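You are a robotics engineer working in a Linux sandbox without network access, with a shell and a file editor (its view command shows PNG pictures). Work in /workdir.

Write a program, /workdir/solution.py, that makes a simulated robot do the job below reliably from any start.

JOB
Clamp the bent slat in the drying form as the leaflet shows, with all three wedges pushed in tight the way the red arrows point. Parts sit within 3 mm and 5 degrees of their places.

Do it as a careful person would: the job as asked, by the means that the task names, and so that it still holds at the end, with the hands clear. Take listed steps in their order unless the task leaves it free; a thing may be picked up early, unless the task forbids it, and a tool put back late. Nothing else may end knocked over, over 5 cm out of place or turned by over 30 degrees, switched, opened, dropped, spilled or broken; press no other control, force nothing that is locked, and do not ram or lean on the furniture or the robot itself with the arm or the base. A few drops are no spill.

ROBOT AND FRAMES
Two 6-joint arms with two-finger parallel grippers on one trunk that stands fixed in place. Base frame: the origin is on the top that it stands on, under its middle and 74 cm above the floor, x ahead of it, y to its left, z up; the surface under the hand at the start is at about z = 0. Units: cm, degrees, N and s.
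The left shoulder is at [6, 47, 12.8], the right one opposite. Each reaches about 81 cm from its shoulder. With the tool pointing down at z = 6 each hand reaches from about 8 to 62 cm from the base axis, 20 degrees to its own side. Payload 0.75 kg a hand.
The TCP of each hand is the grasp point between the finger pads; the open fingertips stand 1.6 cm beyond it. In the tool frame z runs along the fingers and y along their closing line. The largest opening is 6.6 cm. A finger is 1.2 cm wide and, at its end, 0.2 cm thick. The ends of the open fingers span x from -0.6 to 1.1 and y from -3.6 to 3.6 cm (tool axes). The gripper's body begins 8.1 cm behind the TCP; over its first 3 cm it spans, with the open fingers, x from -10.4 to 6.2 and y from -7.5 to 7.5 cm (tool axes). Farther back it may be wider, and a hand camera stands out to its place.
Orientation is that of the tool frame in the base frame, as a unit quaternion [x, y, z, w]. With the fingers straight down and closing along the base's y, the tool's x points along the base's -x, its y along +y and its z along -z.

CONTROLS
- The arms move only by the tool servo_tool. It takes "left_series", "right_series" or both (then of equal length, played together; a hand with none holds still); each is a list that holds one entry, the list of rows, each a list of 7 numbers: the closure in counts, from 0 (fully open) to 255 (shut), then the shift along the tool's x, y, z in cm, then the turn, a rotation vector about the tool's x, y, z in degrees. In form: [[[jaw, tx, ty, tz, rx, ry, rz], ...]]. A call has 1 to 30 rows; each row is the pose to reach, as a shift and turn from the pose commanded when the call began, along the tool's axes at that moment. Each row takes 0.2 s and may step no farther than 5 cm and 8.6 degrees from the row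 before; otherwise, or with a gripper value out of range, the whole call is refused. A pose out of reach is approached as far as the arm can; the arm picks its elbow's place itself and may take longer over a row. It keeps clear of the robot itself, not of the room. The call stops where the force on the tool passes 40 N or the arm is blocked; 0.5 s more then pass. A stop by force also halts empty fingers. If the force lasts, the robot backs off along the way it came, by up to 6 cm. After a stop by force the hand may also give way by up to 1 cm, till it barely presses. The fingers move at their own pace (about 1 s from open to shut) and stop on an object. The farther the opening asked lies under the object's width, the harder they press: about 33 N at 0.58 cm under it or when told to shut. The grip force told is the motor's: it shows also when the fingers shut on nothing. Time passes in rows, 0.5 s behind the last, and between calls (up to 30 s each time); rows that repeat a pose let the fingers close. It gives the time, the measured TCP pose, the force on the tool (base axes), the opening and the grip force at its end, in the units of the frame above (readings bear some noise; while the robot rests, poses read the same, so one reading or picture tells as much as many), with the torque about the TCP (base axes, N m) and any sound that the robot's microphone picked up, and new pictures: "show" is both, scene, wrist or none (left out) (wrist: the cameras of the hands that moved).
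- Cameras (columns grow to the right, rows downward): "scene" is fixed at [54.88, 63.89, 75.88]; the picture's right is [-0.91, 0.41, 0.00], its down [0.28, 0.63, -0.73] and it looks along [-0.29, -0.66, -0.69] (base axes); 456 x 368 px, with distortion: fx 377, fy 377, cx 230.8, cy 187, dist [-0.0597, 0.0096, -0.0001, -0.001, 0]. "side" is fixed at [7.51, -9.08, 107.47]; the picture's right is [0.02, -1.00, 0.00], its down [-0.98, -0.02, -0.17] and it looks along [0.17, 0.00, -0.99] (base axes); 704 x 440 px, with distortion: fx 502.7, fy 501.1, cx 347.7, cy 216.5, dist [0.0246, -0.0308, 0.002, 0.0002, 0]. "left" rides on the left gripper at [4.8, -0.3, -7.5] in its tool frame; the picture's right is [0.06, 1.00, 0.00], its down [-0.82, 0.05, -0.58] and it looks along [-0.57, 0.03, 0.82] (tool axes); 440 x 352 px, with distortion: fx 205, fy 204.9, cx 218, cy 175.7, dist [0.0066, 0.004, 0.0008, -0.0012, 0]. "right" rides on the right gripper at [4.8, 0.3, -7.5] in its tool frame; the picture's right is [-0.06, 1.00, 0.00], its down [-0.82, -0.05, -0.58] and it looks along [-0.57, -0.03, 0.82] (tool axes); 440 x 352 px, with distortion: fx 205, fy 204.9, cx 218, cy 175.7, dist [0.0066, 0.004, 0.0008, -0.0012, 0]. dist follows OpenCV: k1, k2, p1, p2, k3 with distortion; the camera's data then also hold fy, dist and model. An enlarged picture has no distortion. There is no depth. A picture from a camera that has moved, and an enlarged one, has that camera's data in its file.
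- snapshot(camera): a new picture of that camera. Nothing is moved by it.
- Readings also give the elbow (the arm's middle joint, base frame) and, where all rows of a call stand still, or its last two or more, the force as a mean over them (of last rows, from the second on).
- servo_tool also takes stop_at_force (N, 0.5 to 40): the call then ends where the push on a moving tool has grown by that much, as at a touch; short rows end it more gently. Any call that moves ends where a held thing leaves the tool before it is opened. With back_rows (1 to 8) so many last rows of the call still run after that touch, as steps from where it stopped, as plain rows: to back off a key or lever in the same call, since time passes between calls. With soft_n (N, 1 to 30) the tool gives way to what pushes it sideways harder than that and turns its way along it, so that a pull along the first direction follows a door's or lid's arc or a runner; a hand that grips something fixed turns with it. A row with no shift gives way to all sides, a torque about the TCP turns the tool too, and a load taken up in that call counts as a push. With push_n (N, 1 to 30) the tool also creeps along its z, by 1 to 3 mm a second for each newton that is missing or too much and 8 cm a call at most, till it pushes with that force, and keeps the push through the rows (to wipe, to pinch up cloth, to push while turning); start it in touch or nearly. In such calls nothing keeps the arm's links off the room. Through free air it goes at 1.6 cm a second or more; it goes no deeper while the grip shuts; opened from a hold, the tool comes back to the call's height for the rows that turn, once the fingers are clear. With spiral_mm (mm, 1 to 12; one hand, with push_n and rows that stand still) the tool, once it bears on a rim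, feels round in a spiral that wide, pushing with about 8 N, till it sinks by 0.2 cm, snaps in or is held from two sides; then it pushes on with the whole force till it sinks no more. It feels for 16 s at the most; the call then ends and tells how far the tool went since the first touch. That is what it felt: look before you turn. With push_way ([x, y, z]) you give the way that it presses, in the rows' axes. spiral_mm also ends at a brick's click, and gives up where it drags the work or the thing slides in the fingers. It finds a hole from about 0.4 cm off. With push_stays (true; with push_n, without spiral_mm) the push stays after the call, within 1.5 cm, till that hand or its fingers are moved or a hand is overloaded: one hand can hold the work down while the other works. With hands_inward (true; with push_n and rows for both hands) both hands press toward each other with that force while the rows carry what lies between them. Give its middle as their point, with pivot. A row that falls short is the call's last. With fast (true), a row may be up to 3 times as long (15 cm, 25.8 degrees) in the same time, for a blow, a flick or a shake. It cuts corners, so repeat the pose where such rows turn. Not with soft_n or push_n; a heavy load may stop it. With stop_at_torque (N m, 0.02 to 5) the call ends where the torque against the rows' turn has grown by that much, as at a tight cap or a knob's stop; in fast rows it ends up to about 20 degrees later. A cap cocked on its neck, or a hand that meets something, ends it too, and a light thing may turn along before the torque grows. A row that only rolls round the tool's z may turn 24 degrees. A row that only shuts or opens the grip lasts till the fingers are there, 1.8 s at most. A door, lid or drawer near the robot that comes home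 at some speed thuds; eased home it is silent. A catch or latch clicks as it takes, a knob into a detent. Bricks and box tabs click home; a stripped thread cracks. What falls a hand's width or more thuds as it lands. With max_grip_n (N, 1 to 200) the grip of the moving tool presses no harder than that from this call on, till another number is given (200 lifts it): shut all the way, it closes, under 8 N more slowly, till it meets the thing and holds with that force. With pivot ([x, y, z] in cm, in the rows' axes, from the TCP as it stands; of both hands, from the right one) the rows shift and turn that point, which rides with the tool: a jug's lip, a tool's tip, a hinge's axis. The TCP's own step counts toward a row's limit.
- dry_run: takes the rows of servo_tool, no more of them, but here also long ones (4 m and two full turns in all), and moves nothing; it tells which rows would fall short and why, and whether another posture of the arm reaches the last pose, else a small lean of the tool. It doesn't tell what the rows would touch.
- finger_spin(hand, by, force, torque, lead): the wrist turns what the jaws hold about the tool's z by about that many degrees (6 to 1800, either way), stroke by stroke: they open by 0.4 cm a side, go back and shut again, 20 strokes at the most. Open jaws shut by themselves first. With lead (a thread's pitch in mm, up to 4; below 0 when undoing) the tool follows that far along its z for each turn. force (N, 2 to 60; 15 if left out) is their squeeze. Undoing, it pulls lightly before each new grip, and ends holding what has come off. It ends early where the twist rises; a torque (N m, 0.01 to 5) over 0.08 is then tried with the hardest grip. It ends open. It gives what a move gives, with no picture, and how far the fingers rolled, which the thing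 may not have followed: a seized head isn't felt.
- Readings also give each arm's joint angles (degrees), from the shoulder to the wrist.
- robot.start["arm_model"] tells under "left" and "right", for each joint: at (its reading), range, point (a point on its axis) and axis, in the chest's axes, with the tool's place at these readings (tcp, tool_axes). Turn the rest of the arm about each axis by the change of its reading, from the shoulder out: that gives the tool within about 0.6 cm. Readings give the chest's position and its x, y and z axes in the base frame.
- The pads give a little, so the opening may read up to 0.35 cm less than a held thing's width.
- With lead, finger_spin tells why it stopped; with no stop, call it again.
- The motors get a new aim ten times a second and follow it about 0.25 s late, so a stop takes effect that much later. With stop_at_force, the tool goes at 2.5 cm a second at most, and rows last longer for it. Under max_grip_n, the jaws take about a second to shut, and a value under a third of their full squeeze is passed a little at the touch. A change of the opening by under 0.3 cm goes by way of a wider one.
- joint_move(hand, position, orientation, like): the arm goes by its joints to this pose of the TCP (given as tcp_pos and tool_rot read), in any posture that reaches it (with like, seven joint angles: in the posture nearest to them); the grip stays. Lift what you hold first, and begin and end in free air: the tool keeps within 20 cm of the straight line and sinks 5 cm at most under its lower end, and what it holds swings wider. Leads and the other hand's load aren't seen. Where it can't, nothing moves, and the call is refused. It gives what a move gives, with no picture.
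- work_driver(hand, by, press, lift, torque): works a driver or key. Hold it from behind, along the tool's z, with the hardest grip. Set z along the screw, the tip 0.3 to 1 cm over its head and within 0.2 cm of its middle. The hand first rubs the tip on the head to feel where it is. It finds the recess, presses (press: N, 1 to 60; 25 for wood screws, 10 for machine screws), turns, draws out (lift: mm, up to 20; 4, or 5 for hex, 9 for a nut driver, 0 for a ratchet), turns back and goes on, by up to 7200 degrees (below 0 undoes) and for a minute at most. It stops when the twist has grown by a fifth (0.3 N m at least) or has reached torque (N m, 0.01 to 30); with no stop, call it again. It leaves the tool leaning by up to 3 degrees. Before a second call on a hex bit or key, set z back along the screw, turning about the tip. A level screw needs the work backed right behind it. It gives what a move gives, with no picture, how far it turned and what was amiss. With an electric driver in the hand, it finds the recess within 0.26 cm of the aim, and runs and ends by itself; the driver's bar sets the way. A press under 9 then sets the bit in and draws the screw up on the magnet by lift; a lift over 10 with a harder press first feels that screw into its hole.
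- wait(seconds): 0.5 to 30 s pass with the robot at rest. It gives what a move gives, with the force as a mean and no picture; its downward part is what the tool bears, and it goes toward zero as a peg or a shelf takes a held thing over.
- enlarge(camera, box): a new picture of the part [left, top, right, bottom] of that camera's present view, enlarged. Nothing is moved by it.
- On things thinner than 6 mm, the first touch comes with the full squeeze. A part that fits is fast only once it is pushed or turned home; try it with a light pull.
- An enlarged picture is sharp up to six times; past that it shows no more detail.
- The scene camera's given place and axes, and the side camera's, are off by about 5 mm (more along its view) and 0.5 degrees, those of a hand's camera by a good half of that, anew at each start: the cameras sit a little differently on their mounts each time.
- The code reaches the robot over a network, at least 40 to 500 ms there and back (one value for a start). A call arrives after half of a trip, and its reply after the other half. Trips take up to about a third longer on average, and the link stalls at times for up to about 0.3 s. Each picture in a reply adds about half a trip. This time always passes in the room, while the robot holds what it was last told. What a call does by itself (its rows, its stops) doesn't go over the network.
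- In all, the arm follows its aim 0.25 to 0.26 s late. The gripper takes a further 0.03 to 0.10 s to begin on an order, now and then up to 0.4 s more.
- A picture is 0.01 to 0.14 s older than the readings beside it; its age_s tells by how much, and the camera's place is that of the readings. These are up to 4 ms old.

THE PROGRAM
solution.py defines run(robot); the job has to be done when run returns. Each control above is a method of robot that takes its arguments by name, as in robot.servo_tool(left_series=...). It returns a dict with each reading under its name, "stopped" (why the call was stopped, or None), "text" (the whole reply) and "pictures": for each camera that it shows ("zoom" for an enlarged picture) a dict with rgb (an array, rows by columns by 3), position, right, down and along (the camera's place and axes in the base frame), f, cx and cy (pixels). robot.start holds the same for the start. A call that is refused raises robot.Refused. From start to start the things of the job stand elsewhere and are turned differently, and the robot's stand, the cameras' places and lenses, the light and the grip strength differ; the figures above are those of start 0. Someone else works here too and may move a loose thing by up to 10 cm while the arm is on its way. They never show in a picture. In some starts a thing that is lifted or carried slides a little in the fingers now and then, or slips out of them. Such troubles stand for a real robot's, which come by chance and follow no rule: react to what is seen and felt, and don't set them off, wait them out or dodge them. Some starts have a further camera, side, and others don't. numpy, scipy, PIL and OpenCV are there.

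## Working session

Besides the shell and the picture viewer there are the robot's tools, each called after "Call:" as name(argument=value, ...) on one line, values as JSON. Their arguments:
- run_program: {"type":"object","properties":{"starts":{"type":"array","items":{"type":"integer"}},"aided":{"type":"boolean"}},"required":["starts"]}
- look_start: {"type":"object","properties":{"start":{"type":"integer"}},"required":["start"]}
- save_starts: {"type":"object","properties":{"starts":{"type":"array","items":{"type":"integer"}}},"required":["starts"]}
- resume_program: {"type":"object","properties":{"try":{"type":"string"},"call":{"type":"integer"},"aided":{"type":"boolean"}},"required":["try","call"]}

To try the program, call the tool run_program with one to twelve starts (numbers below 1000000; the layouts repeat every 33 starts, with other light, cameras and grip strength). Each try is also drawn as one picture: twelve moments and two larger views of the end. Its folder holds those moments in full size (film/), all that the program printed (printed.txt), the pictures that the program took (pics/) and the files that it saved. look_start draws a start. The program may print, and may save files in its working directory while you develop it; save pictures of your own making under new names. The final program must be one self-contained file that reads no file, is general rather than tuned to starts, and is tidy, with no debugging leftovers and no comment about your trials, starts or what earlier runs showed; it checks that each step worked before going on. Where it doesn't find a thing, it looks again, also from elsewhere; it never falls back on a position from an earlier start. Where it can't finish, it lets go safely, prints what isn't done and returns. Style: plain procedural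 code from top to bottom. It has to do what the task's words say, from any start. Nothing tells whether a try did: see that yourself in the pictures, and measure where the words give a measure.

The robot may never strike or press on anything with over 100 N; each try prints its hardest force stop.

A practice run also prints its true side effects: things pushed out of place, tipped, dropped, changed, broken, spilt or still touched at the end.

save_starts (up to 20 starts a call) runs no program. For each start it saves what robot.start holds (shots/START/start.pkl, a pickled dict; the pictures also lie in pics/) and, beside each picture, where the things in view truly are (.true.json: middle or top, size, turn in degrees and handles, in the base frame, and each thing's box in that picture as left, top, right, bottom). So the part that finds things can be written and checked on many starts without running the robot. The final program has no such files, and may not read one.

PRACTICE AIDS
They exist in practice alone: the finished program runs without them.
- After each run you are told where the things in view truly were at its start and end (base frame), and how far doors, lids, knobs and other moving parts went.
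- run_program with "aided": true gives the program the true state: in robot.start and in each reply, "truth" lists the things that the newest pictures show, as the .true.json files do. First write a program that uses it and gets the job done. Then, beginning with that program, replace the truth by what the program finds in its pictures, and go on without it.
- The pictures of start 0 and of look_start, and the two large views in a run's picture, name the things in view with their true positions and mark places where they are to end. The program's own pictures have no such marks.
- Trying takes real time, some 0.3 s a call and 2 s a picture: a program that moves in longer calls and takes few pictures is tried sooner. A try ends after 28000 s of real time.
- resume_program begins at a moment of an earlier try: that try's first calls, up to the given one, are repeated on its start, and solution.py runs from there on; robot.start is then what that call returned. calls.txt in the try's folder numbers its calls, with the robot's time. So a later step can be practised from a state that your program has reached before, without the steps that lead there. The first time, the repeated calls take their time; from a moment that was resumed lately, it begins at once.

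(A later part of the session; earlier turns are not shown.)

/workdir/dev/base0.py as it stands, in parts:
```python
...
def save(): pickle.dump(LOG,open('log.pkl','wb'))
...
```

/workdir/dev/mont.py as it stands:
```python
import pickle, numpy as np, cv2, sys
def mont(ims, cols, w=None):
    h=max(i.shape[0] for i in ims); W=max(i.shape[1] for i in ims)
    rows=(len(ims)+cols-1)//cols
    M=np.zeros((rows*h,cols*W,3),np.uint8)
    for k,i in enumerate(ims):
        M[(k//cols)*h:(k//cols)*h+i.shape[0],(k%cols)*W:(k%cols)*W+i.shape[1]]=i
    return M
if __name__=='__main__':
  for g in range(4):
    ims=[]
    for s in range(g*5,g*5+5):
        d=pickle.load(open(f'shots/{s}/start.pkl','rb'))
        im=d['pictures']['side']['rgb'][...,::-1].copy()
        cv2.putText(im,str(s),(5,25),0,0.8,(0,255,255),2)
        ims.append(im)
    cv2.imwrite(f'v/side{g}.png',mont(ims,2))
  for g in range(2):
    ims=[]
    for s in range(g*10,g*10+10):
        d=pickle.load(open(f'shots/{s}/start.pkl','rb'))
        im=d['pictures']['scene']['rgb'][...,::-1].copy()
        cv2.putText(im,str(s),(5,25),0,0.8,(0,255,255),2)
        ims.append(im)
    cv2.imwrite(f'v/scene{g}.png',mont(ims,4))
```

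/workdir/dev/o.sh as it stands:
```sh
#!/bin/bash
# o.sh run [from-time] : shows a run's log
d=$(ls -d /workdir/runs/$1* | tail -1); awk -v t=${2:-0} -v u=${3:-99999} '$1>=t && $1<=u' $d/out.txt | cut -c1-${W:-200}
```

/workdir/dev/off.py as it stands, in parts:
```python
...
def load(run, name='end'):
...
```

```bash
cd /workdir && python3 -c "
from PIL import Image
import glob
fs=['runs/047_start107/pics/%s.png'%n for n in ('061_left','065_left','078_left','082_left')]
W=Image.new('RGB',(1320,1056))
for i,f in enumerate(fs): W.paste(Image.open(f).resize((660,528),Image.LANCZOS),((i%2)*660,(i//2)*528))
W.save('v/a.png')"; ls runs/047_start107/film; cat src/40_finding.py
```

```text
00_0s.png
01_14s.png
02_25s.png
03_32s.png
04_43s.png
05_63s.png
06_75s.png
07_85s.png
08_123s.png
09_130s.png
10_145s.png
11_171s.png


# ---------------------------------------------------------------- finding the parts
# Each material's looks against the table: share, then mean and spread of brightness, saturation and redness.

COLOURS = {
    "table": [(0.88, 0.01, 0, 0, 0.12, 0.04, 0.02), (0.07, -0.25, -0.25, -0.01, 0.7, 0.13, 0.03),
              (0.05, -0.5, 0.05, 0, 0.4, 0.07, 0.03)],
    "form": [(0.6, 0.28, -0.09, -0.06, 0.19, 0.04, 0.02), (0.25, 0.51, -0.1, -0.11, 0.24, 0.09, 0.03),
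             (0.15, -0.52, 0.19, -0.06, 0.5, 0.19, 0.13)],
    "wedge": [(0.37, -0.3, 0.57, 0.23, 0.35, 0.13, 0.045), (0.35, 0.23, 0.33, 0.21, 0.15, 0.09, 0.035),
              (0.13, 0.3, 0.05, 0.1, 0.3, 0.14, 0.04), (0.15, -1.35, 0.82, 0.22, 0.45, 0.17, 0.06)],
    "overexposed wedge": [(0.6, 0.2, 0.1, 0.04, 0.18, 0.17, 0.05)],
    "dog": [(0.5, -0.58, 0.49, 0.05, 0.25, 0.1, 0.035), (0.25, -0.25, 0.2, 0.08, 0.25, 0.13, 0.035),
            (0.25, -1.17, 0.55, 0.04, 0.38, 0.14, 0.05)],
    "slat": [(0.38, -0.85, 0.93, -0.28, 0.26, 0.1, 0.05), (0.38, 0.24, 0.3, -0.22, 0.15, 0.17, 0.06),
             (0.24, -0.47, 0.67, -0.2, 0.28, 0.12, 0.07)],
    "block": [(0.52, 0.49, -0.23, -0.07, 0.14, 0.1, 0.05), (0.18, -0.64, 0.36, -0.14, 0.2, 0.09, 0.03),
              (0.17, -0.28, 0.15, -0.11, 0.18, 0.08, 0.025), (0.13, 0.15, -0.07, -0.07, 0.17, 0.07, 0.03)],
    "stand": [(0.6, 0.55, 0.06, -0.15, 0.16, 0.09, 0.04), (0.34, -0.07, 0.2, -0.15, 0.25, 0.09, 0.05),
              (0.06, -0.84, 0.61, -0.25, 0.25, 0.15, 0.1)],
}
BANDS = ("slat", "block")
NEEDED = {"stand": 1, "slat": 1, "block": 1, "wedge": 3, "dog": 3}

# The ways in which a part can rest: its axes, how usual that is, and by how many degrees its tilt is open.
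RESTS = {
    "stand": [(np.eye(3), 1, 0.3)],
    "slat": [(np.eye(3), 1, 0.3), (rot_y(90), 0.8, 0.6), (rot_y(-90), 0.8, 0.6)],
    "block": [(np.eye(3), 1, 0.3), (rot_y(90), 0.8, 0.6), (rot_y(-90), 0.8, 0.6)],
    "wedge": [(np.eye(3), 1, 0.3), (rot_y(WEDGE_ANGLE) @ rot_x(90), 0.85, 1), (rot_y(-90), 0.8, 1)],
    "dog": [(np.eye(3), 1, 0.3), (rot_y(90), 1, 1.5), (rot_y(180), 0.85, 0.3), (rot_y(35), 0.88, 8),
            (rot_y(62), 0.88, 8), (rot_y(118), 0.8, 8)],
}
# A part that has fallen against something may lean any way.
LEANINGS = {kind: [(rot_x(pitch) @ rot_y(roll), 1, 4) for pitch in (-9, 9) for roll in (-90, -55, -20, 20, 55, 90)]
            for kind in BANDS}
LEANINGS["wedge"] = [(rot_y(pitch) @ rot_x(roll), 1, 8) for pitch in (-40, 0, 40) for roll in (-60, -25, 25, 60)]
ANCHORS = {
    "stand": [[x, 0, 0] for x in (-6, -3, 0, 3, 6)],
    "slat": np.c_[arc(30.6, 30.6, 24, 12), np.zeros(13)],
    "block": np.c_[arc(32.2, 32.2, 24, 12), np.zeros(13)],
    "wedge": [[x, 0, 0] for x in (-2, -0.7, 0.7, 2)],
    "dog": [[0, 0, z] for z in (-2.4, -0.8, 0.8, 2.4)],
}


def pixel_rays(view, step):
    """The camera's place, and rays of unit depth through the middles of squares of pixels."""
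    rows, columns = (np.arange(size // step) * step + (step - 1) / 2 for size in view["mask"].shape)
    flat = (np.dstack(np.meshgrid(columns, rows)) - view["centre"]) / view["focal"]
    camera = camera_pose(view)
    return camera[:3, 3], np.dstack([flat, np.ones(flat.shape[:2])]) @ camera[:3, :3].T


def depth_map(view, things, step):
    """Depth of the given things for each square of pixels; zero where the fingers hide the scene."""
    eye, rays = pixel_rays(view, step)
    depth = np.min([first_hit(thing, eye, rays.reshape(-1, 3)) for thing in things], axis=0).reshape(rays.shape[:2])
    hidden = view["mask"][step // 2::step, step // 2::step][:len(depth), :depth.shape[1]] > 0
    return np.where(hidden, 0, np.minimum(depth, 500))


def fixtures():
    return [thing for thing in obstacles() if thing["kind"] in ("form", "leaflet")]


def against_table(view):
    """Features less those of the table nearby, which takes out the light's colour and its fall-off."""
    eye, rays = pixel_rays(view, 8)
    spots = eye - rays * eye[2] / np.minimum(rays[..., 2:], -1e-3)
    table = (depth_map(view, fixtures(), 8) == 500) & (abs(spots[..., :2] - [28, 0]) < [32, 58]).all(2)
    coarse = view["features"][4::8, 4::8][:len(rays), :rays.shape[1]]
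    samples = WORLD["table_colours"][view["hand"]]
    if table.mean() > 0.15 or not samples:
        samples.append(np.median(coarse[table], axis=0))
    usual = np.median(samples, axis=0)
    weight = np.float32(table * np.exp(-norm((coarse - usual) / [1.0, 0.09, 0.09], axis=2) ** 2))[..., None]
    sums = cv2.GaussianBlur(np.dstack([coarse * weight, weight]), (0, 0), view["focal"][0] / 50)
    local = np.float32((sums[..., :3] + 0.003 * usual) / (sums[..., 3:] + 0.003))
    return view["features"] - cv2.resize(local, view["mask"].shape[::-1])


def likeness(view):
    """For each kind of part, how much each pixel looks like it (from -1 to 1), and the fixtures' depth."""
    if "likeness" not in view:
        light, red, yellow = np.moveaxis(against_table(view), 2, 0)
        colour = (light, red + yellow, red - yellow)
        density = {name: sum(share / np.prod(numbers[3:]) * np.exp(-0.5 * sum(
            ((channel - mean) / spread) ** 2 for channel, mean, spread in zip(colour, numbers[:3], numbers[3:])))
            for share, *numbers in swatches).astype(np.float32) for name, swatches in COLOURS.items()}
        density["wedge"] += view["glare"] * density["overexposed wedge"]
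        depths = [np.float32(depth_map(view, things, 3)) for things in (fixtures()[:1], fixtures())]
        form, view["depth"] = (cv2.resize(depth, light.shape[::-1], interpolation=cv2.INTER_NEAREST)
                               for depth in depths)
        behind = np.where(form < 500, density["form"], density["table"]) + np.where(view["depth"] < form, 60, 0.5)
        parts = sum(density[kind] for kind in NEEDED)
        rivals = {kind: behind + 0.15 * (parts - density[kind]) for kind in NEEDED}
        view["likeness"] = {kind: np.float32((density[kind] - rivals[kind]) / (density[kind] + rivals[kind] + 2))
                            for kind in NEEDED}
        view["likeness"]["block"][(form < 500) & (view["likeness"]["block"] < 0)] *= 0.1
    return view["likeness"]


def evidence(views, kind, known, around, radius):
    """Per view: the camera, and a picture of likeness and free depth from which the known parts are taken out."""
    layers = []
    for view in views:
        to_camera = inv(camera_pose(view))
        spot = apply(to_camera, around)
        slant = (np.array(view["mask"].shape[::-1]) / 2 + 10) / view["focal"]
        if (abs(spot[:2]) - slant * spot[2] < radius * np.hypot(1, slant)).all():
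            layer = np.dstack([likeness(view)[kind], view["depth"]])
            for thing in known:
                blank_out(layer, view, to_camera, thing)
            layers.append((view, to_camera, layer))
    return layers


def blank_out(layer, view, to_camera, thing):
    for outline, bottom, top in SHAPES[thing["kind"]]["solids"]:
        pieces = [outline[[k, k + 1, -k - 2, -k - 1]] for k in range(len(outline) // 2 - 1)]
        for piece in pieces if thing["kind"] in BANDS else [outline]:
            points = apply(to_camera @ thing["pose"], [[*corner, z] for corner in piece for z in (bottom, top)])
            if points[:, 2].min() > 1:
                hull = cv2.convexHull(np.int32(np.round(project(view, points))))
                cv2.fillConvexPoly(layer, hull, (-0.3, 500))
                cv2.polylines(layer, [hull], True, (-0.3, 500), 3)


def rate_poses(layers, kind, poses, thinning=1):
    """For each pose, the likeness summed over the part's outline in all views, and the area seen."""
    skin = SHAPES[kind]["skin"][::thinning].astype(np.float32)
    merit, area = np.zeros(len(poses)), np.zeros(len(poses))
    for view, to_camera, layer in layers:
        placed = np.float32(to_camera @ poses)
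        axes = placed[:, :3, :3].transpose(0, 2, 1)
        points = skin[:, :3] @ axes + placed[:, None, :3, 3]
        facing = np.maximum(-np.einsum("nmk,nmk->nm", skin[:, 3:6] @ axes, points), 0) / norm(points, axis=2)
        found = sample(layer, project(view, points))
        weight = facing * skin[:, 6] * thinning * (found[..., 1] > points[..., 2] - 0.5) * (points[..., 2] > 2)
        merit, area = merit + (weight * found[..., 0]).sum(1), area + weight.sum(1)
    return merit, area


def support_height(points):
    x, y, _ = np.moveaxis(apply(inv(form_pose()), points), -1, 0)
    former = (np.hypot(x - ARC_CENTRE, y) < 29.7) & (abs(y) < 13.3) & (x < 8)
    return WORLD["calibration"][2] + np.where(former, 6.0, np.where((abs(x) < 8.6) & (abs(y) < 17.6), BOARD_TOP, 0))


def set_down(kind, poses):
    """The poses, lowered or raised till the part rests on the table or the form."""
    edges = SHAPES[kind]["edges"]
    points = edges[::len(edges) // 120 + 1, :3] @ poses[:, :3, :3].transpose(0, 2, 1) + poses[:, None, :3, 3]
    poses = poses.copy()
    poses[:, 2, 3] += (support_height(points) - points[..., 2]).max(1)
    return poses


def likely_spots(layers, around, radius, count):
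    """Places over which the views agree best that there is something of the right colour."""
    xs, ys = (np.arange(max(middle - radius, low), min(middle + radius, high), 0.6)
              for middle, low, high in zip(around, (-8, -72), (70, 60)))
    grid = np.dstack([*np.meshgrid(xs, ys), np.zeros((len(ys), len(xs)))])
    grid[..., 2] = support_height(grid)
    merit = []
    for height in (1.2, 2.6, 4.4):
        total, seen = 0, 0.7
        for view, to_camera, layer in layers:
            points = apply(to_camera, grid + [0, 0, height])
            found = sample(layer, project(view, points))
            visible = (found[..., 1] > points[..., 2]) & (points[..., 2] > 2)
            total, seen = total + visible * found[..., 0], seen + visible
        merit.append(total / seen)
    merit = np.tensordot([1, 0.5, 0.3], np.maximum(np.minimum.accumulate(merit) + 0.3, 0), 1)
    merit = cv2.GaussianBlur(merit, (0, 0), 1.2) - 1.3 * cv2.GaussianBlur(merit, (0, 0), 6)
    spots = []
    while len(spots) < count and merit.max() > 0.05:
        spots.append(grid.reshape(-1, 3)[merit.argmax()])
        merit[norm(grid - spots[-1], axis=2) < 3.5] = 0
    return spots


def along_arc(angle, radius=31.4):
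    """Slides a slat or block along its own curve."""
    return shift(radius, 0, 0) @ pose(rot_z(angle)) @ shift(-radius, 0, 0)


def best_rest(layers, kind, spot, rests):
    """The resting pose near a spot that explains the views best."""
    random, results = np.random.default_rng(0), []
    for axes, usual, loose in rests:
        turns = [rot_z(yaw) @ axes for yaw in range(0, 360, 12 if kind in BANDS else 20)]
        poses = set_down(kind, np.array([pose(turn, spot - turn @ anchor) for turn in turns
                                         for anchor in ANCHORS[kind]]))
        merit, _ = rate_poses(layers, kind, poses, 3)
        if results and merit.max() < 0.25 * max(result[0] for result in results):
            continue
        poses, leaning = poses[np.argsort(-merit)[:8]], loose > 3
        spread = [0.5, 0.5, 0, 0, 0, 3] if kind in BANDS else [1, 1, 0, 0, 0, 15]
        spread += leaning * np.array([0, 0, 0.5, 1.8 * loose, 1.8 * loose, 0])
        for size in np.repeat((0.9, 0.6, 0.35, 0.2), 3 if leaning else 1):
            tried = [pose(rot_vec(step[3:]) @ parent[:3, :3], parent[:3, 3] + step[:3])
                     for step, parent in zip(random.normal(size=(56, 6)) * size * spread, itertools.cycle(poses))]
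            if kind in BANDS:
                tried = [placed @ along_arc(6 * size * random.normal()) for placed in tried]
            tried = np.r_[poses, tried]
            poses = set_down(kind, tried)
            if leaning:
                poses[:, 2, 3] = np.maximum(poses[:, 2, 3], tried[:, 2, 3])
            merit, area = rate_poses(layers, kind, poses)
            order = np.argsort(-merit)[:5]
            poses = poses[order]
        results.append((merit[order[0]] * usual, area[order[0]], poses[0], loose))
    merit, area, found, loose = max(results, key=lambda result: result[0])
    return {"kind": kind, "pose": found, "loose": loose, "merit": merit, "area": area}


def measure(views, thing, spread, reach):
    """A thing's pose fitted to its edges, and the share of them found; spread is by the base's axes."""
    start = thing["pose"]

    def moved(numbers):
        return pose(rot_vec(numbers[3:]) @ start[:3, :3], start[:3, 3] + numbers[:3])

    cameras = {id(view): inv(camera_pose(view)) for view in views}
    others = [other for other in obstacles([thing]) if other["kind"] != thing["kind"] or
              norm(other["pose"][:3, 3] - start[:3, 3]) > 2]
    numbers, _, share, found = fit_edges(views, thing["kind"], SHAPES[thing["kind"]]["edges"],
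                                         lambda trial, view: cameras[id(view)] @ moved(trial), np.zeros(6),
                                         np.diag(np.square(spread)), reach, others)
    return moved(numbers), share * min(1, found / 20)


def views_showing(views, spot, count):
    """The views that show a spot from nearest, those that have it out of the picture or behind a finger last."""
    def rank(view):
        seen = apply(inv(camera_pose(view)), [spot])
        return norm(seen) + 15 * (sample(255 - view["mask"], project(view, seen))[0] < 255)

    return sorted(views, key=rank)[:count]


def examine(views, kind, spot, known, rests):
    """The part of a kind that best fits the views at a spot, either way round, with a trust from 0 to 1."""
    size = np.ptp(SHAPES[kind]["edges"][:, :3], axis=0).max()
    layers = evidence(views, kind, known, spot, size)
    thing = best_rest(layers, kind, spot, rests)
    clarity = thing["merit"] / (thing["area"] + 0.4 * size ** 1.5)
    if clarity < 0.1:
        return {**thing, "trust": 0}
    nearest = views_showing([view for view, _, _ in layers], spot, 5)
    starts = [thing["pose"]]
    if kind == "wedge" or kind in ("dog", "slat") and abs(thing["pose"][2, 2]) < 0.2:
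        starts.append(pose(rot_z(180) @ thing["pose"][:3, :3], thing["pose"][:3, 3]))
    if kind in BANDS:
        starts += [thing["pose"] @ along_arc(angle) for angle in (-1.6, 1.6)]
    if kind == "dog" and abs(thing["pose"][2, 2]) > 0.99:
        starts.append(thing["pose"] @ pose(rot_y(180)))
    spread = [0.4, 0.4, 0.4 if thing["loose"] > 3 else 0.1, thing["loose"], thing["loose"], 5]
    fits = [measure(nearest, {"kind": kind, "pose": start}, spread, 0.5) for start in starts]
    merits, _ = rate_poses(layers, kind, np.array([fit[0] for fit in fits]))
    scores = [share + merit / thing["merit"] + 0.04 * found[2, 2] for (found, share), merit in zip(fits, merits)]
    found, share = fits[np.argmax(scores)]
    return {"kind": kind, "pose": found, "loose": thing["loose"], "trust": clarity ** 0.5 * share}


def edge_strength(views, grid):
    """For twelve directions, how clearly the views show an edge that runs that way at each point of a level grid."""
    total, seen = 0, 0.5
    for view in views:
        pixels = project(view, apply(inv(camera_pose(view)), grid))
        clear = sample(cv2.erode(255 - view["mask"], np.ones((7, 7), np.uint8), borderValue=0), pixels) == 255
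        down, along = np.gradient(sample(view["features"], pixels) * np.float32([1, 2, 2]), axis=(0, 1))
        steps = np.array([norm(down * np.cos(angle) - along * np.sin(angle), axis=2)
                          for angle in np.radians(range(0, 180, 15))])
        total, seen = total + clear * np.clip((steps - 2 * np.roll(steps, 6, 0)) / 0.04, 0, 1), seen + clear
    return np.float32([cv2.GaussianBlur(layer, (0, 0), 0.8) for layer in total / seen])


def block_on_board(views, known):
    """The block standing on the board, whose colour it shares: found by the outline of its top alone."""
    views = views_showing(views, form_pose()[:3, 3], 5)
    cell, xs, ys = 0.2, np.arange(-130, 130), np.arange(-175, 175)
    heights, others = np.full((len(ys), len(xs)), BOARD_TOP + BLOCK_HEIGHT), fixtures() + known
    grid = apply(form_pose(), np.dstack([*np.meshgrid(xs * cell, ys * cell), heights]))
    taken = np.min([distance_to(thing, grid.reshape(-1, 3) - [0, 0, 1.5], 0.1) for thing in others], axis=0) < -0.25
    strength = edge_strength(views, grid) - taken.reshape(grid.shape[:2])
    outline = prism_edges(band_outline(BLOCK_RADII, 1), None, 0, 0.8)
    guesses = []
    for yaw in range(0, 360, 2):
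        corners = np.int32(np.round(outline[:, :3] @ rot_z(yaw).T / cell))[:, :2] + 80
        ways = np.int32(np.round((bearing(outline[:, 3:5].T) + yaw) / 15)) % 12
        merit = sum(strength[way, y:y + len(ys) - 160, x:x + len(xs) - 160] for way, (x, y) in zip(ways, corners))
        row, column = np.unravel_index(merit.argmax(), merit.shape)
        middle = grid[row + 80, column + 80] - [0, 0, BLOCK_HEIGHT / 2]
        guesses.append((merit.max(), pose(rot_z(yaw + WORLD["calibration"][3]), middle)))
    fits = [measure(views, {"kind": "block", "pose": placed}, [0.4, 0.4, 0.1, 0.4, 0.4, 2], 0.5)
            for _, placed in sorted(guesses, key=lambda guess: -guess[0])[:8]]
    fits = [(found, share * all(distance_to(thing, apply(found, ANCHORS["block"])).min() > 0.3 for thing in others))
            for found, share in fits]
    found, share = max(fits, key=lambda fit: fit[1])
    return {"kind": "block", "pose": found, "loose": 0.4, "trust": 2.5 * (share - 0.6)}


def at_station(views, kind, station):
    """A dog or wedge at its station, where its neighbours hide much of its colour: found by its edges alone."""
    seat = form_pose() @ place_of(kind, station)
    views = views_showing(views, seat[:3, 3], 3)
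    fits = [measure(views, {"kind": kind, "pose": seat @ shift(-short, 0, 0)}, [0.3, 0.3, 0.1, 0.5, 0.5, 2], 0.45)
            for short in ((0, 0.8, 1.6) if kind == "wedge" else (0,))]
    found, share = max(fits, key=lambda fit: fit[1])
    return {"kind": kind, "pose": found, "loose": 0.6, "trust": 2.5 * (share - 0.6)}


def search(views, kind, count, around=(30, -5, 0), radius=75, known=(), leaning=False):
    """Up to count parts of a kind that the views show within a radius, the surest first."""
    known, found = [thing for thing in known if thing["kind"] in NEEDED], []
    if kind == "block" and distance_to(fixtures()[0], np.array([around]), radius)[0] < radius:
        found = [thing for thing in [block_on_board(views, known)] if thing["trust"] > 0.3]
    for station in range(3) if kind in ("dog", "wedge") else ():
        seat = form_pose() @ place_of(kind, station)
        if not occupant(kind, station, known) and norm(seat[:2, 3] - around[:2]) < radius:
            found += [thing for thing in [at_station(views, kind, station)] if thing["trust"] > 0.15]
    layers = evidence(views, kind, known, around, radius)
    for spot in likely_spots(layers, around, radius, 2 * count + 4) if layers else ():
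        if all(distance_to(thing, spot[None] + [0, 0, 1.2])[0] > 1.5 for thing in found if thing["trust"] > 0.4):
            others = known + [other for other in found if other["trust"] > 0.4]
            thing = examine(views, kind, spot, others, RESTS[kind])
            if leaning and kind in LEANINGS and 0 < thing["trust"] < 0.62:
                leant = max((examine(views, kind, spot, others, [rest]) for rest in LEANINGS[kind]),
                            key=lambda fit: fit["trust"])
                thing = leant if leant["trust"] > 1.15 * thing["trust"] else thing
            twins = [other for other in found if norm(other["pose"][:3, 3] - thing["pose"][:3, 3]) < 2.2]
            if thing["trust"] > max([0.15] + [twin["trust"] for twin in twins]):
                found = [other for other in found if not any(other is twin for twin in twins)] + [thing]
        if sum(thing["trust"] > 0.55 for thing in found) >= count:
            break
    return sorted(found, key=lambda thing: -thing["trust"])[:count]


def find_leaflet(views):
    """The leaflet's easel behind the form: where the sheet's pale rim stands out most."""
    skin = SHAPES["leaflet"]["skin"]
    inner, outer = skin[skin[:, 6] > 0, :3], skin[skin[:, 6] < 0, :3]
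    pale = [np.dstack([cv2.GaussianBlur(view["features"] @ np.float32([1, -1, -1]), (0, 0), 1.5),
                       np.float32(view["mask"] == 0)]) for view in views]
    best = np.array([17, 0, 0])
    for spans, steps in (((12, 20, 15), (1.0, 1.3, 3)), ((1, 2, 3), (0.25, 0.4, 0.75))):
        offsets = [np.arange(-span, span + 0.01, step) for span, step in zip(spans, steps)]
        tried = best + np.array(list(itertools.product(*offsets)))
        poses = np.array([form_pose() @ pose(rot_z(yaw) @ rot_x(90), (x, y, 0)) for x, y, yaw in tried])
        merit = np.zeros(len(poses))
        for view, image in zip(views, pale):
            placed = np.float32(inv(camera_pose(view)) @ poses)
            axes, origins = placed[:, :3, :3].transpose(0, 2, 1), placed[:, None, :3, 3]
            a, b = (sample(image, project(view, np.float32(rim) @ axes + origins)) for rim in (inner, outer))
            merit += (np.clip(a[..., 0] - b[..., 0], -0.3, 0.6) * (a[..., 1] * b[..., 1] > 0.99)).sum(1)
        best = tried[merit.argmax()]
    return {"kind": "leaflet", "pose": poses[merit.argmax()]}
```

View /workdir/v/a.png

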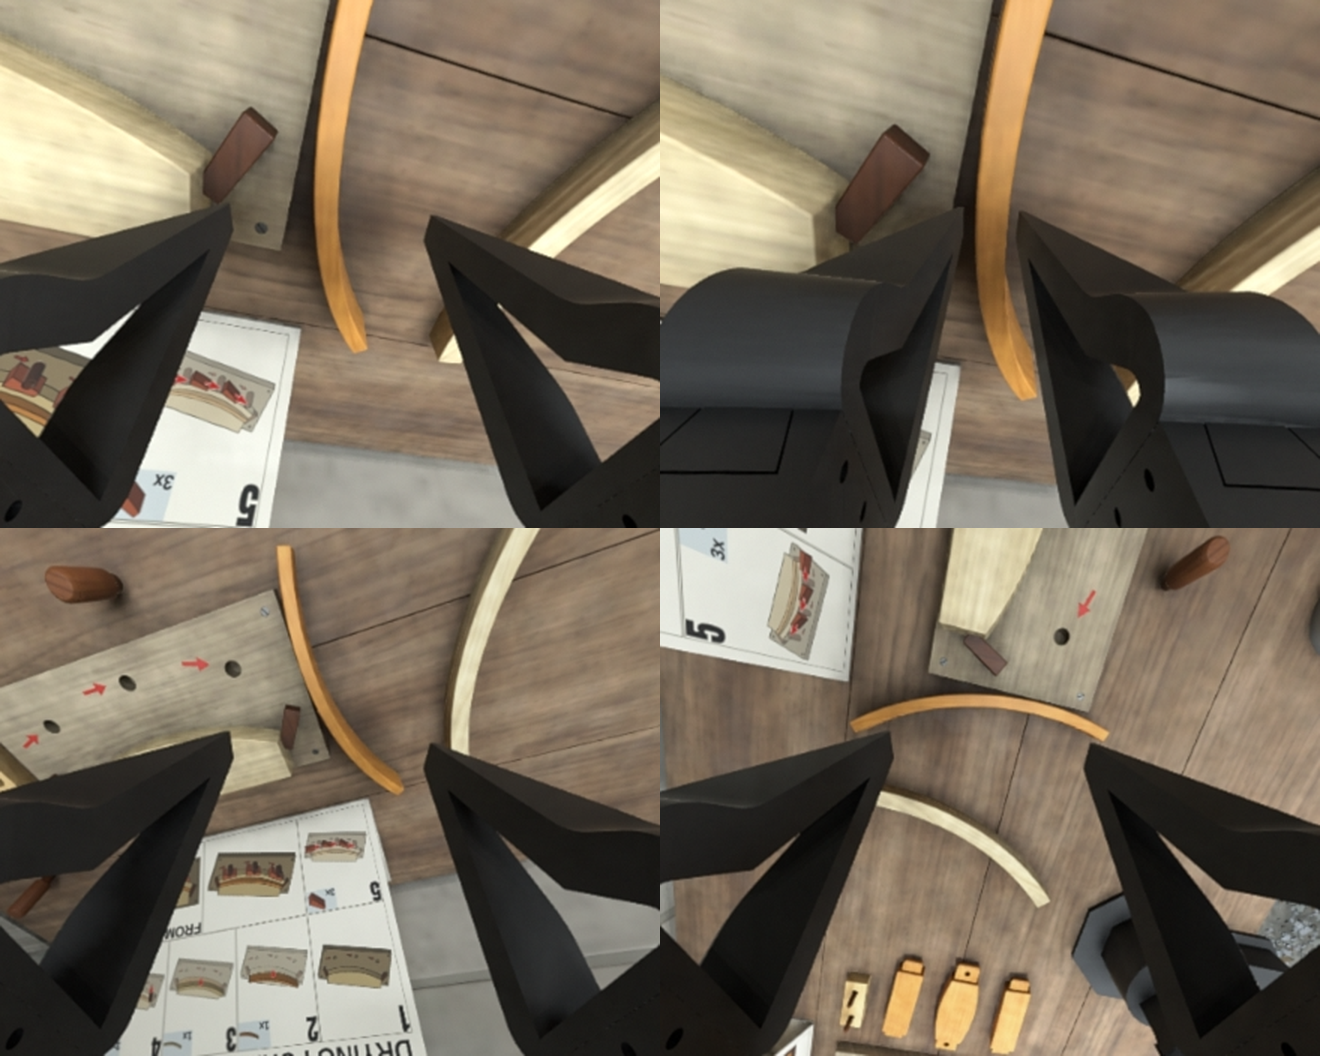

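```bash
cd /workdir && W=200 dev/o.sh 048_start110 0 830 | grep -E "wedge|PRINT|SHOVE|send" | grep -v -E "lies|push|PUSHED"; python3 -c "
from PIL import Image, ImageDraw
import json,glob,os
fs=sorted(glob.glob('runs/047_start110/pics/*right.png'))[-12:]
W=Image.new('RGB',(1320,1056))
for i,f in enumerate(fs[-9:]):
    im=Image.open(f).convert('RGB'); j=json.load(open(f[:-4]+'.json')); ImageDraw.Draw(im).text((4,4),os.path.basename(f)+str([round(x) for x in j['position']]),fill='yellow')
    W.paste(im,((i%3)*440,(i//3)*352))
W.save('v/a.png')"; cat dev/off.py dev/plans.py dev/holes.py
```

```text
  87.8   search wedge [2, 6, 7, 8] ['[ 20.4  -38.14   2.06] yaw -12.7 tilt 0.4 t0.77', '[ -1.07 -10.8    1.89] yaw -56.9 tilt 0.3 t0.74', '[ 28.95 -35.45   2.08] yaw 176.6 tilt 0.2 t0.73'] cpu 2.5
 464.8 STEP wedge 0
 464.8   plan wedge [ 20.4  -38.14   2.06] cost 16.0 right 6 True cpu 0.6
 464.8   plan wedge [ -1.07 -10.8    1.89] cost inf None None True cpu 0.9
 464.8   plan wedge [ 28.95 -35.45   2.08] cost 4.0 right 5 True cpu 0.7
 464.8  PICK wedge right [ 30.49 -35.54   4.8 ] yaw -3.4 tilt 7.9 -> [22.11  6.09  7.55] yaw -113.6 tilt 8.0
 491.7   search wedge [71, 72] ['[ 21.55 -29.17   2.75] yaw 171.7 tilt 3.0 t0.46'] cpu 5.4
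 491.7  pick wedge False opening 6.55
 491.7   plan wedge [ 20.4  -38.14   2.06] cost 16.0 right 6 True cpu 0.8
 491.7   plan wedge [ -1.07 -10.8    1.89] cost inf None None True cpu 1.0
 491.7   plan wedge [ 21.55 -29.17   2.75] cost 3.2 right 4 True cpu 0.9
 491.7  PICK wedge right [ 23.17 -29.36   5.56] yaw -8.5 tilt 13.1 -> [22.02  5.89  7.55] yaw -113.6 tilt 16.0
 521.0  pick wedge True opening 2.1
 649.0 STEP wedge 1
 649.0   plan wedge [ 20.4  -38.14   2.06] cost 4.3 right 8 True cpu 0.8
 649.0   plan wedge [ -1.07 -10.8    1.89] cost 4.4 right 8 True cpu 1.0
 649.0  PICK wedge right [ 19.5  -37.92   4.58] yaw 167.2 tilt 16.0 -> [21.44 -4.01  7.35] yaw -95.7 tilt 16.0
 675.0  pick wedge True opening 2.23
 676.7     send right {} moved [0.01 0.02 0.11] F [-0.3, -0.2, -0.1] stopped in row 1 (right hand): the held thing left the tool; the commanded pose is now the measured one []
 676.7 PRINT trouble: the right arm was stopped on its way: stopped in row 1 (right hand): the held thing left the tool; the commanded pose is now the measured one
 695.5   search wedge [95, 96] ['[ 16.12 -37.11   2.52] yaw -16.4 tilt 4.5 t0.79'] cpu 4.8
 726.3 STEP wedge 0
 743.5 STEP wedge 1
 743.5   plan wedge [ 16.12 -37.11   2.52] cost 19.8 right 7 True cpu 0.7
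 743.5   plan wedge [ -1.07 -10.8    1.89] cost 4.4 right 8 True cpu 1.0
 743.5  PICK wedge right [ -1.57 -10.03   4.41] yaw 123.0 tilt 16.1 -> [21.44 -4.01  7.35] yaw -95.7 tilt 16.0
 769.8  pick wedge True opening 2.13
import sys, pickle, json, importlib
sys.path.insert(0,'/workdir/dev')
import numpy as np, cv2
import sol as S
from sol import *
from mont import mont
np.set_printoptions(precision=2, suppress=True, linewidth=200)
def load(run, name='end'):
    d=pickle.load(open(f'/workdir/runs/{run}/{name}.pkl','rb'))
    WORLD.clear(); WORLD.update(d['W'])
    vs=[]
    for k,(hand,pic,rep) in enumerate(d['views']):
        v=make_view(hand,pic,rep); v['id']=k; v['pic']=pic; v['reply']=rep
        f=np.array([pic['f'],pic.get('fy',pic['f'])]); M=np.array([[f[0],0,pic['cx']],[0,f[1],pic['cy']],[0,0,1]])
        v['rgb']=cv2.undistort(pic['rgb'],M,np.array(pic.get('dist',np.zeros(5)),float))
        vs.append(v)
    return d,vs
def bgr(v,sc=1):
    im=v['rgb'][...,::-1].copy()
    if sc!=1: im=cv2.resize(im,None,fx=sc,fy=sc,interpolation=cv2.INTER_CUBIC if sc>1 else cv2.INTER_AREA)
    cv2.putText(im,str(v['id']),(3,14),0,0.5,(0,255,255),1)
    return im
def draw(im,v,thing,sc=1,col=(0,255,0),others=()):
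    placed=inv(camera_pose(v))@thing['pose']
    if 'edges' in SHAPES[thing['kind']]:
        e=visible_edges(v,placed,SHAPES[thing['kind']]['edges'],thing['kind'],others)
    else: e=SHAPES[thing['kind']]['skin']
    if not len(e): return
    p=apply(placed,e[:,:3]); p=p[p[:,2]>1]
    for u in project(v,p):
        if abs(u).max()<5000: cv2.circle(im,tuple(np.int32((u+0.5)*sc*16-8)),10,col,-1,cv2.LINE_AA,4)
KIND={'bent slat':'slat','curved clamping block':'block','bench dog':'dog','wedge':'wedge','dog stand':'stand','leaflet':'leaflet'}
def truth_things(T):
    out=[]
    for t in T:
        k=KIND.get(t['name']); c=np.array(t['centre'],float); y=t['yaw']
        if not k: continue
        if k=='slat': P=pose(rot_z(y+90),c)@shift(-1.64,0,0)
        if k=='block': P=pose(rot_z(y+90),c)@shift(-1.7,0,0)
        if k=='wedge': P=pose(rot_z(y+180),c)
        if k=='stand': P=pose(rot_z(y+90),c)
        if k=='dog': P=pose(rot_z(y-90)@rot_y(t.get('tilt',0)),c)
        if k=='leaflet': P=pose(rot_z(y+90)@rot_x(90),[c[0],c[1],0])@shift(-9.65,0,0)
        out.append({'kind':k,'pose':P,'t':t})
    return out
import sys,time; sys.path.insert(0,'/workdir/dev')
from off import *
d=pickle.load(open('/workdir/runs/039_start5/end.pkl','rb'))
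for seed in range(int(sys.argv[1]),int(sys.argv[2])):
    r=np.random.default_rng(seed); WORLD.update(d['W']); WORLD['shunned']=[]; WORLD['held']={}
    fx,fy=[(35,-1.5),(35,-11.5),(25,-1.5),(30,-6.5),(30,-1.5),(25,-11.5),(35,-6.5)][seed%7]
    c=np.zeros(28); c[:2]=fx,fy; WORLD['calibration']=c
    L={'kind':'leaflet','pose':pose(rot_z(r.uniform(-5,5))@rot_x(90),(fx+r.uniform(12,18.5),fy+r.uniform(-9,9),0))}
    WORLD['things']=[L,{'kind':'stand','pose':shift(fx,fy-23.5,1.3)}]; WORLD['wall']=L['pose'][0,3]+21.3
    def add(kind,gen):
        for _ in range(3000):
            P=set_down(kind,gen()[None])[0]; t={'kind':kind,'pose':P,'loose':0.3}
            pts=corners_of(t)
            if min(distance_to(o,pts).min() for o in obstacles())>1.5 and from_feet(pts).min()>12 and norm(pts[:,:2],axis=1).min()>8 and P[2,3]<4 and abs(pts[:,1]-fy).max()<53:
                WORLD['things'].append(t); return t
    band=lambda y0,y1: (lambda: pose(rot_z(90+180*r.integers(2)+r.normal()*(25 if r.random()<0.75 else 90)),(r.uniform(17,50),fy+r.uniform(y0,y1),0)))
    if not add('block',band(36,46)) or not add('slat',band(3,29)): print(seed,'no layout'); continue
    for k in range(3):
        add('dog',lambda: pose(rot_z(r.uniform(0,360))@(rot_y(90) if r.random()<0.25 else np.eye(3)),(r.uniform(6,fx+20),fy+r.uniform(-42,8),0)))
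        add('wedge',lambda: pose(rot_z(r.uniform(0,360)),(r.uniform(-1,fx+25),fy+r.uniform(-46,6),0)))
    out=[]; t0=time.time()
    for kind,st in STEPS:
        goal=form_pose()@(shift(-SET_DOWN_GAP[kind],0,0)@place_of(kind,None) if kind in BANDS else place_of(kind,st) if kind=='dog' else wedge_place(st,1.7,0.19))
        chain=[]
        try:
          for _ in range(6):
            plans=[(plan_carry(t,goal,False),t) for t in loose_parts(kind)]
            if min(p['cost'] for p,_ in plans)>14: plans=[(plan_carry(t,goal),t) for t in loose_parts(kind)]
            p,t=min(plans,key=lambda e:e[0]['cost'])
            if p['cost']==np.inf:
                chain.append('INF%s'%t['pose'][:2,3].round()); s,dr,l=plan_shove(t); t['pose']=shift(dr*l)@t['pose']; chain.append('shove%d'%l); continue
            chain.append('%.0f'%p['cost']); t['pose']=p['to']
            if p['final']: break
          else: chain.append('LOOP')
        except Trouble as e: chain.append('TROUBLE %s'%e)
        t['pose']=form_pose()@place_of(kind,st)
        out.append(kind[0]+':'+'>'.join(chain))
    print(seed,(fx,fy),' '.join(out),'%.0fs'%(time.time()-t0),flush=True)
import sys,time; sys.path.insert(0,'/workdir/dev')
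from off import *
import glob,re
# parts moved by up to 10 cm from true start places, in any rest: which have neither grip nor shove?
d=pickle.load(open('/workdir/runs/039_start5/end.pkl','rb'))
def truth(n):
    T={}
    for f in glob.glob(f'/workdir/shots/{n}/pics/*.true.json'):
        for t in json.load(open(f))['things']: T[(t['name'],tuple(t['centre']))]=t
    return truth_things(list(T.values()))
r=np.random.default_rng(int(sys.argv[1])); t0=time.time(); cnt={}
while time.time()-t0<float(sys.argv[2]):
    n=r.integers(20); T=truth(n)
    if sum(t['kind'] in('leaflet','stand') for t in T)<2: continue
    WORLD.update(d['W']); WORLD['shunned']=[]; WORLD['held']={}
    s=[t for t in T if t['kind']=='stand'][0]['pose'][:3,3]; c=np.zeros(28); c[:2]=s[0],s[1]+23.5; WORLD['calibration']=c
    WORLD['things']=T; WORLD['wall']=apply([t for t in T if t['kind']=='leaflet'][0]['pose'],[21.3,0,0])[0]
    kind=r.choice(['wedge','wedge','dog','dog','slat','block']); th=r.choice([t for t in T if t['kind']==kind]); th['loose']=0.3
    if kind!='slat':
        for t in T:
            if t['kind']=='slat' or t['kind']=='block' and kind!='block': t['pose']=form_pose()@place_of(t['kind'],None)
        if kind=='wedge':
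            for k,t in enumerate(t for t in T if t['kind']=='dog'): t['pose']=form_pose()@place_of('dog',k)
    lying=r.random()<0.4 and kind not in BANDS
    axes=RESTS[kind][1][0] if lying else np.eye(3)
    a=r.uniform(0,360); P=pose(rot_z(r.uniform(0,360) if kind not in BANDS else bearing(th['pose'][:3,0])+r.normal()*15)@axes,th['pose'][:3,3]+rot_z(a)[:,0]*r.uniform(3,10))
    th['pose']=set_down(kind,P[None])[0]; pts=corners_of(th)
    if th['pose'][2,3]>4 or min(distance_to(o,pts+[0,0,.05]).min() for o in obstacles([th]))<0.3 or room_distance(pts+[0,0,1]).min()<0.3: continue
    key=kind+('L' if lying else ''); c=cnt.setdefault(key,[0,0,0]); c[0]+=1
    if ways_to_pick(th,obstacles([th])): continue
    try: plan_shove(th); c[1]+=1
    except Trouble:
        c[2]+=1; near=min(obstacles([th]),key=lambda o:distance_to(o,pts,20).min())
        print(n,key,th['pose'][:2,3].round(),'yaw %.0f'%bearing(th['pose'][:3,2 if key=='dogL' else 0]),near['kind'],'%.1f'%distance_to(near,pts,20).min(),'wall %.0f'%(WORLD['wall']-pts[:,0].max()),'foot %.0f'%from_feet(pts).min(),flush=True)
print(cnt)
```

View /workdir/v/a.png

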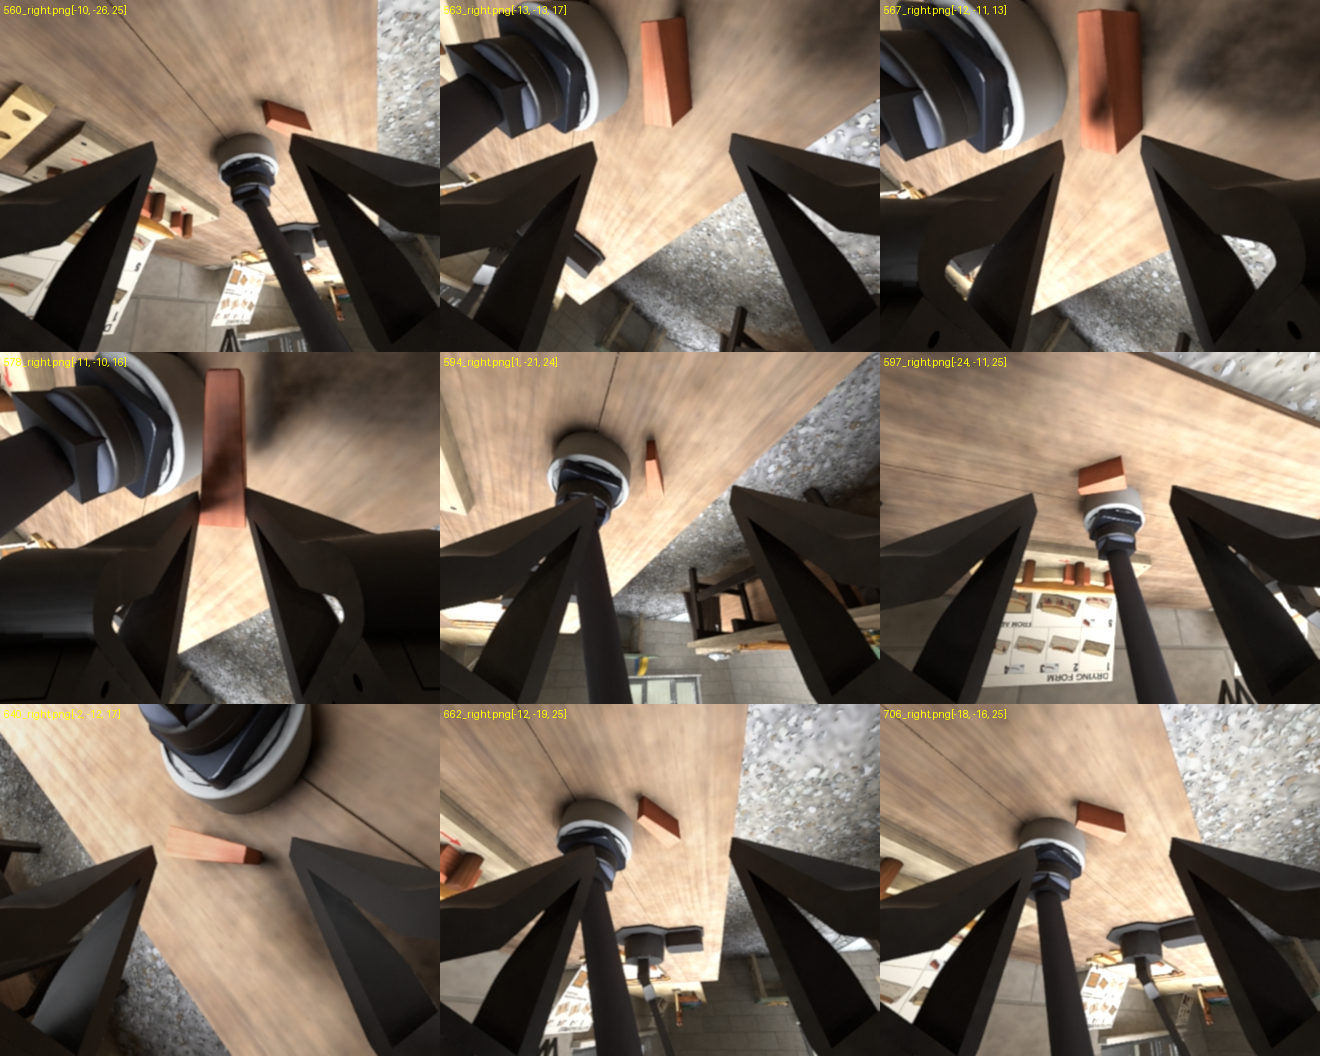

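Call:
save_starts(starts=[20,21,22,23,24,25,26,27,28,29,30,31,32])

```text
shots/20: start.pkl, pics/000_scene.true.json, pics/000_right.true.json, pics/000_left.true.json, pics/000_side.true.json
shots/21: start.pkl, pics/000_scene.true.json, pics/000_right.true.json, pics/000_left.true.json, pics/000_side.true.json
shots/22: start.pkl, pics/000_scene.true.json, pics/000_right.true.json, pics/000_left.true.json, pics/000_side.true.json
shots/23: start.pkl, pics/000_scene.true.json, pics/000_right.true.json, pics/000_left.true.json, pics/000_side.true.json
shots/24: start.pkl, pics/000_scene.true.json, pics/000_right.true.json, pics/000_left.true.json, pics/000_side.true.json
shots/25: start.pkl, pics/000_scene.true.json, pics/000_right.true.json, pics/000_left.true.json, pics/000_side.true.json
shots/26: start.pkl, pics/000_scene.true.json, pics/000_right.true.json, pics/000_left.true.json, pics/000_side.true.json
shots/27: start.pkl, pics/000_scene.true.json, pics/000_right.true.json, pics/000_left.true.json, pics/000_side.true.json
shots/28: start.pkl, pics/000_scene.true.json, pics/000_right.true.json, pics/000_left.true.json, pics/000_side.true.json
shots/29: start.pkl, pics/000_scene.true.json, pics/000_right.true.json, pics/000_left.true.json, pics/000_side.true.json
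shots/30: start.pkl, pics/000_scene.true.json, pics/000_right.true.json, pics/000_left.true.json, pics/000_side.true.json
shots/31: start.pkl, pics/000_scene.true.json, pics/000_right.true.json, pics/000_left.true.json, pics/000_side.true.json
shots/32: start.pkl, pics/000_scene.true.json, pics/000_right.true.json, pics/000_left.true.json, pics/000_side.true.json
```

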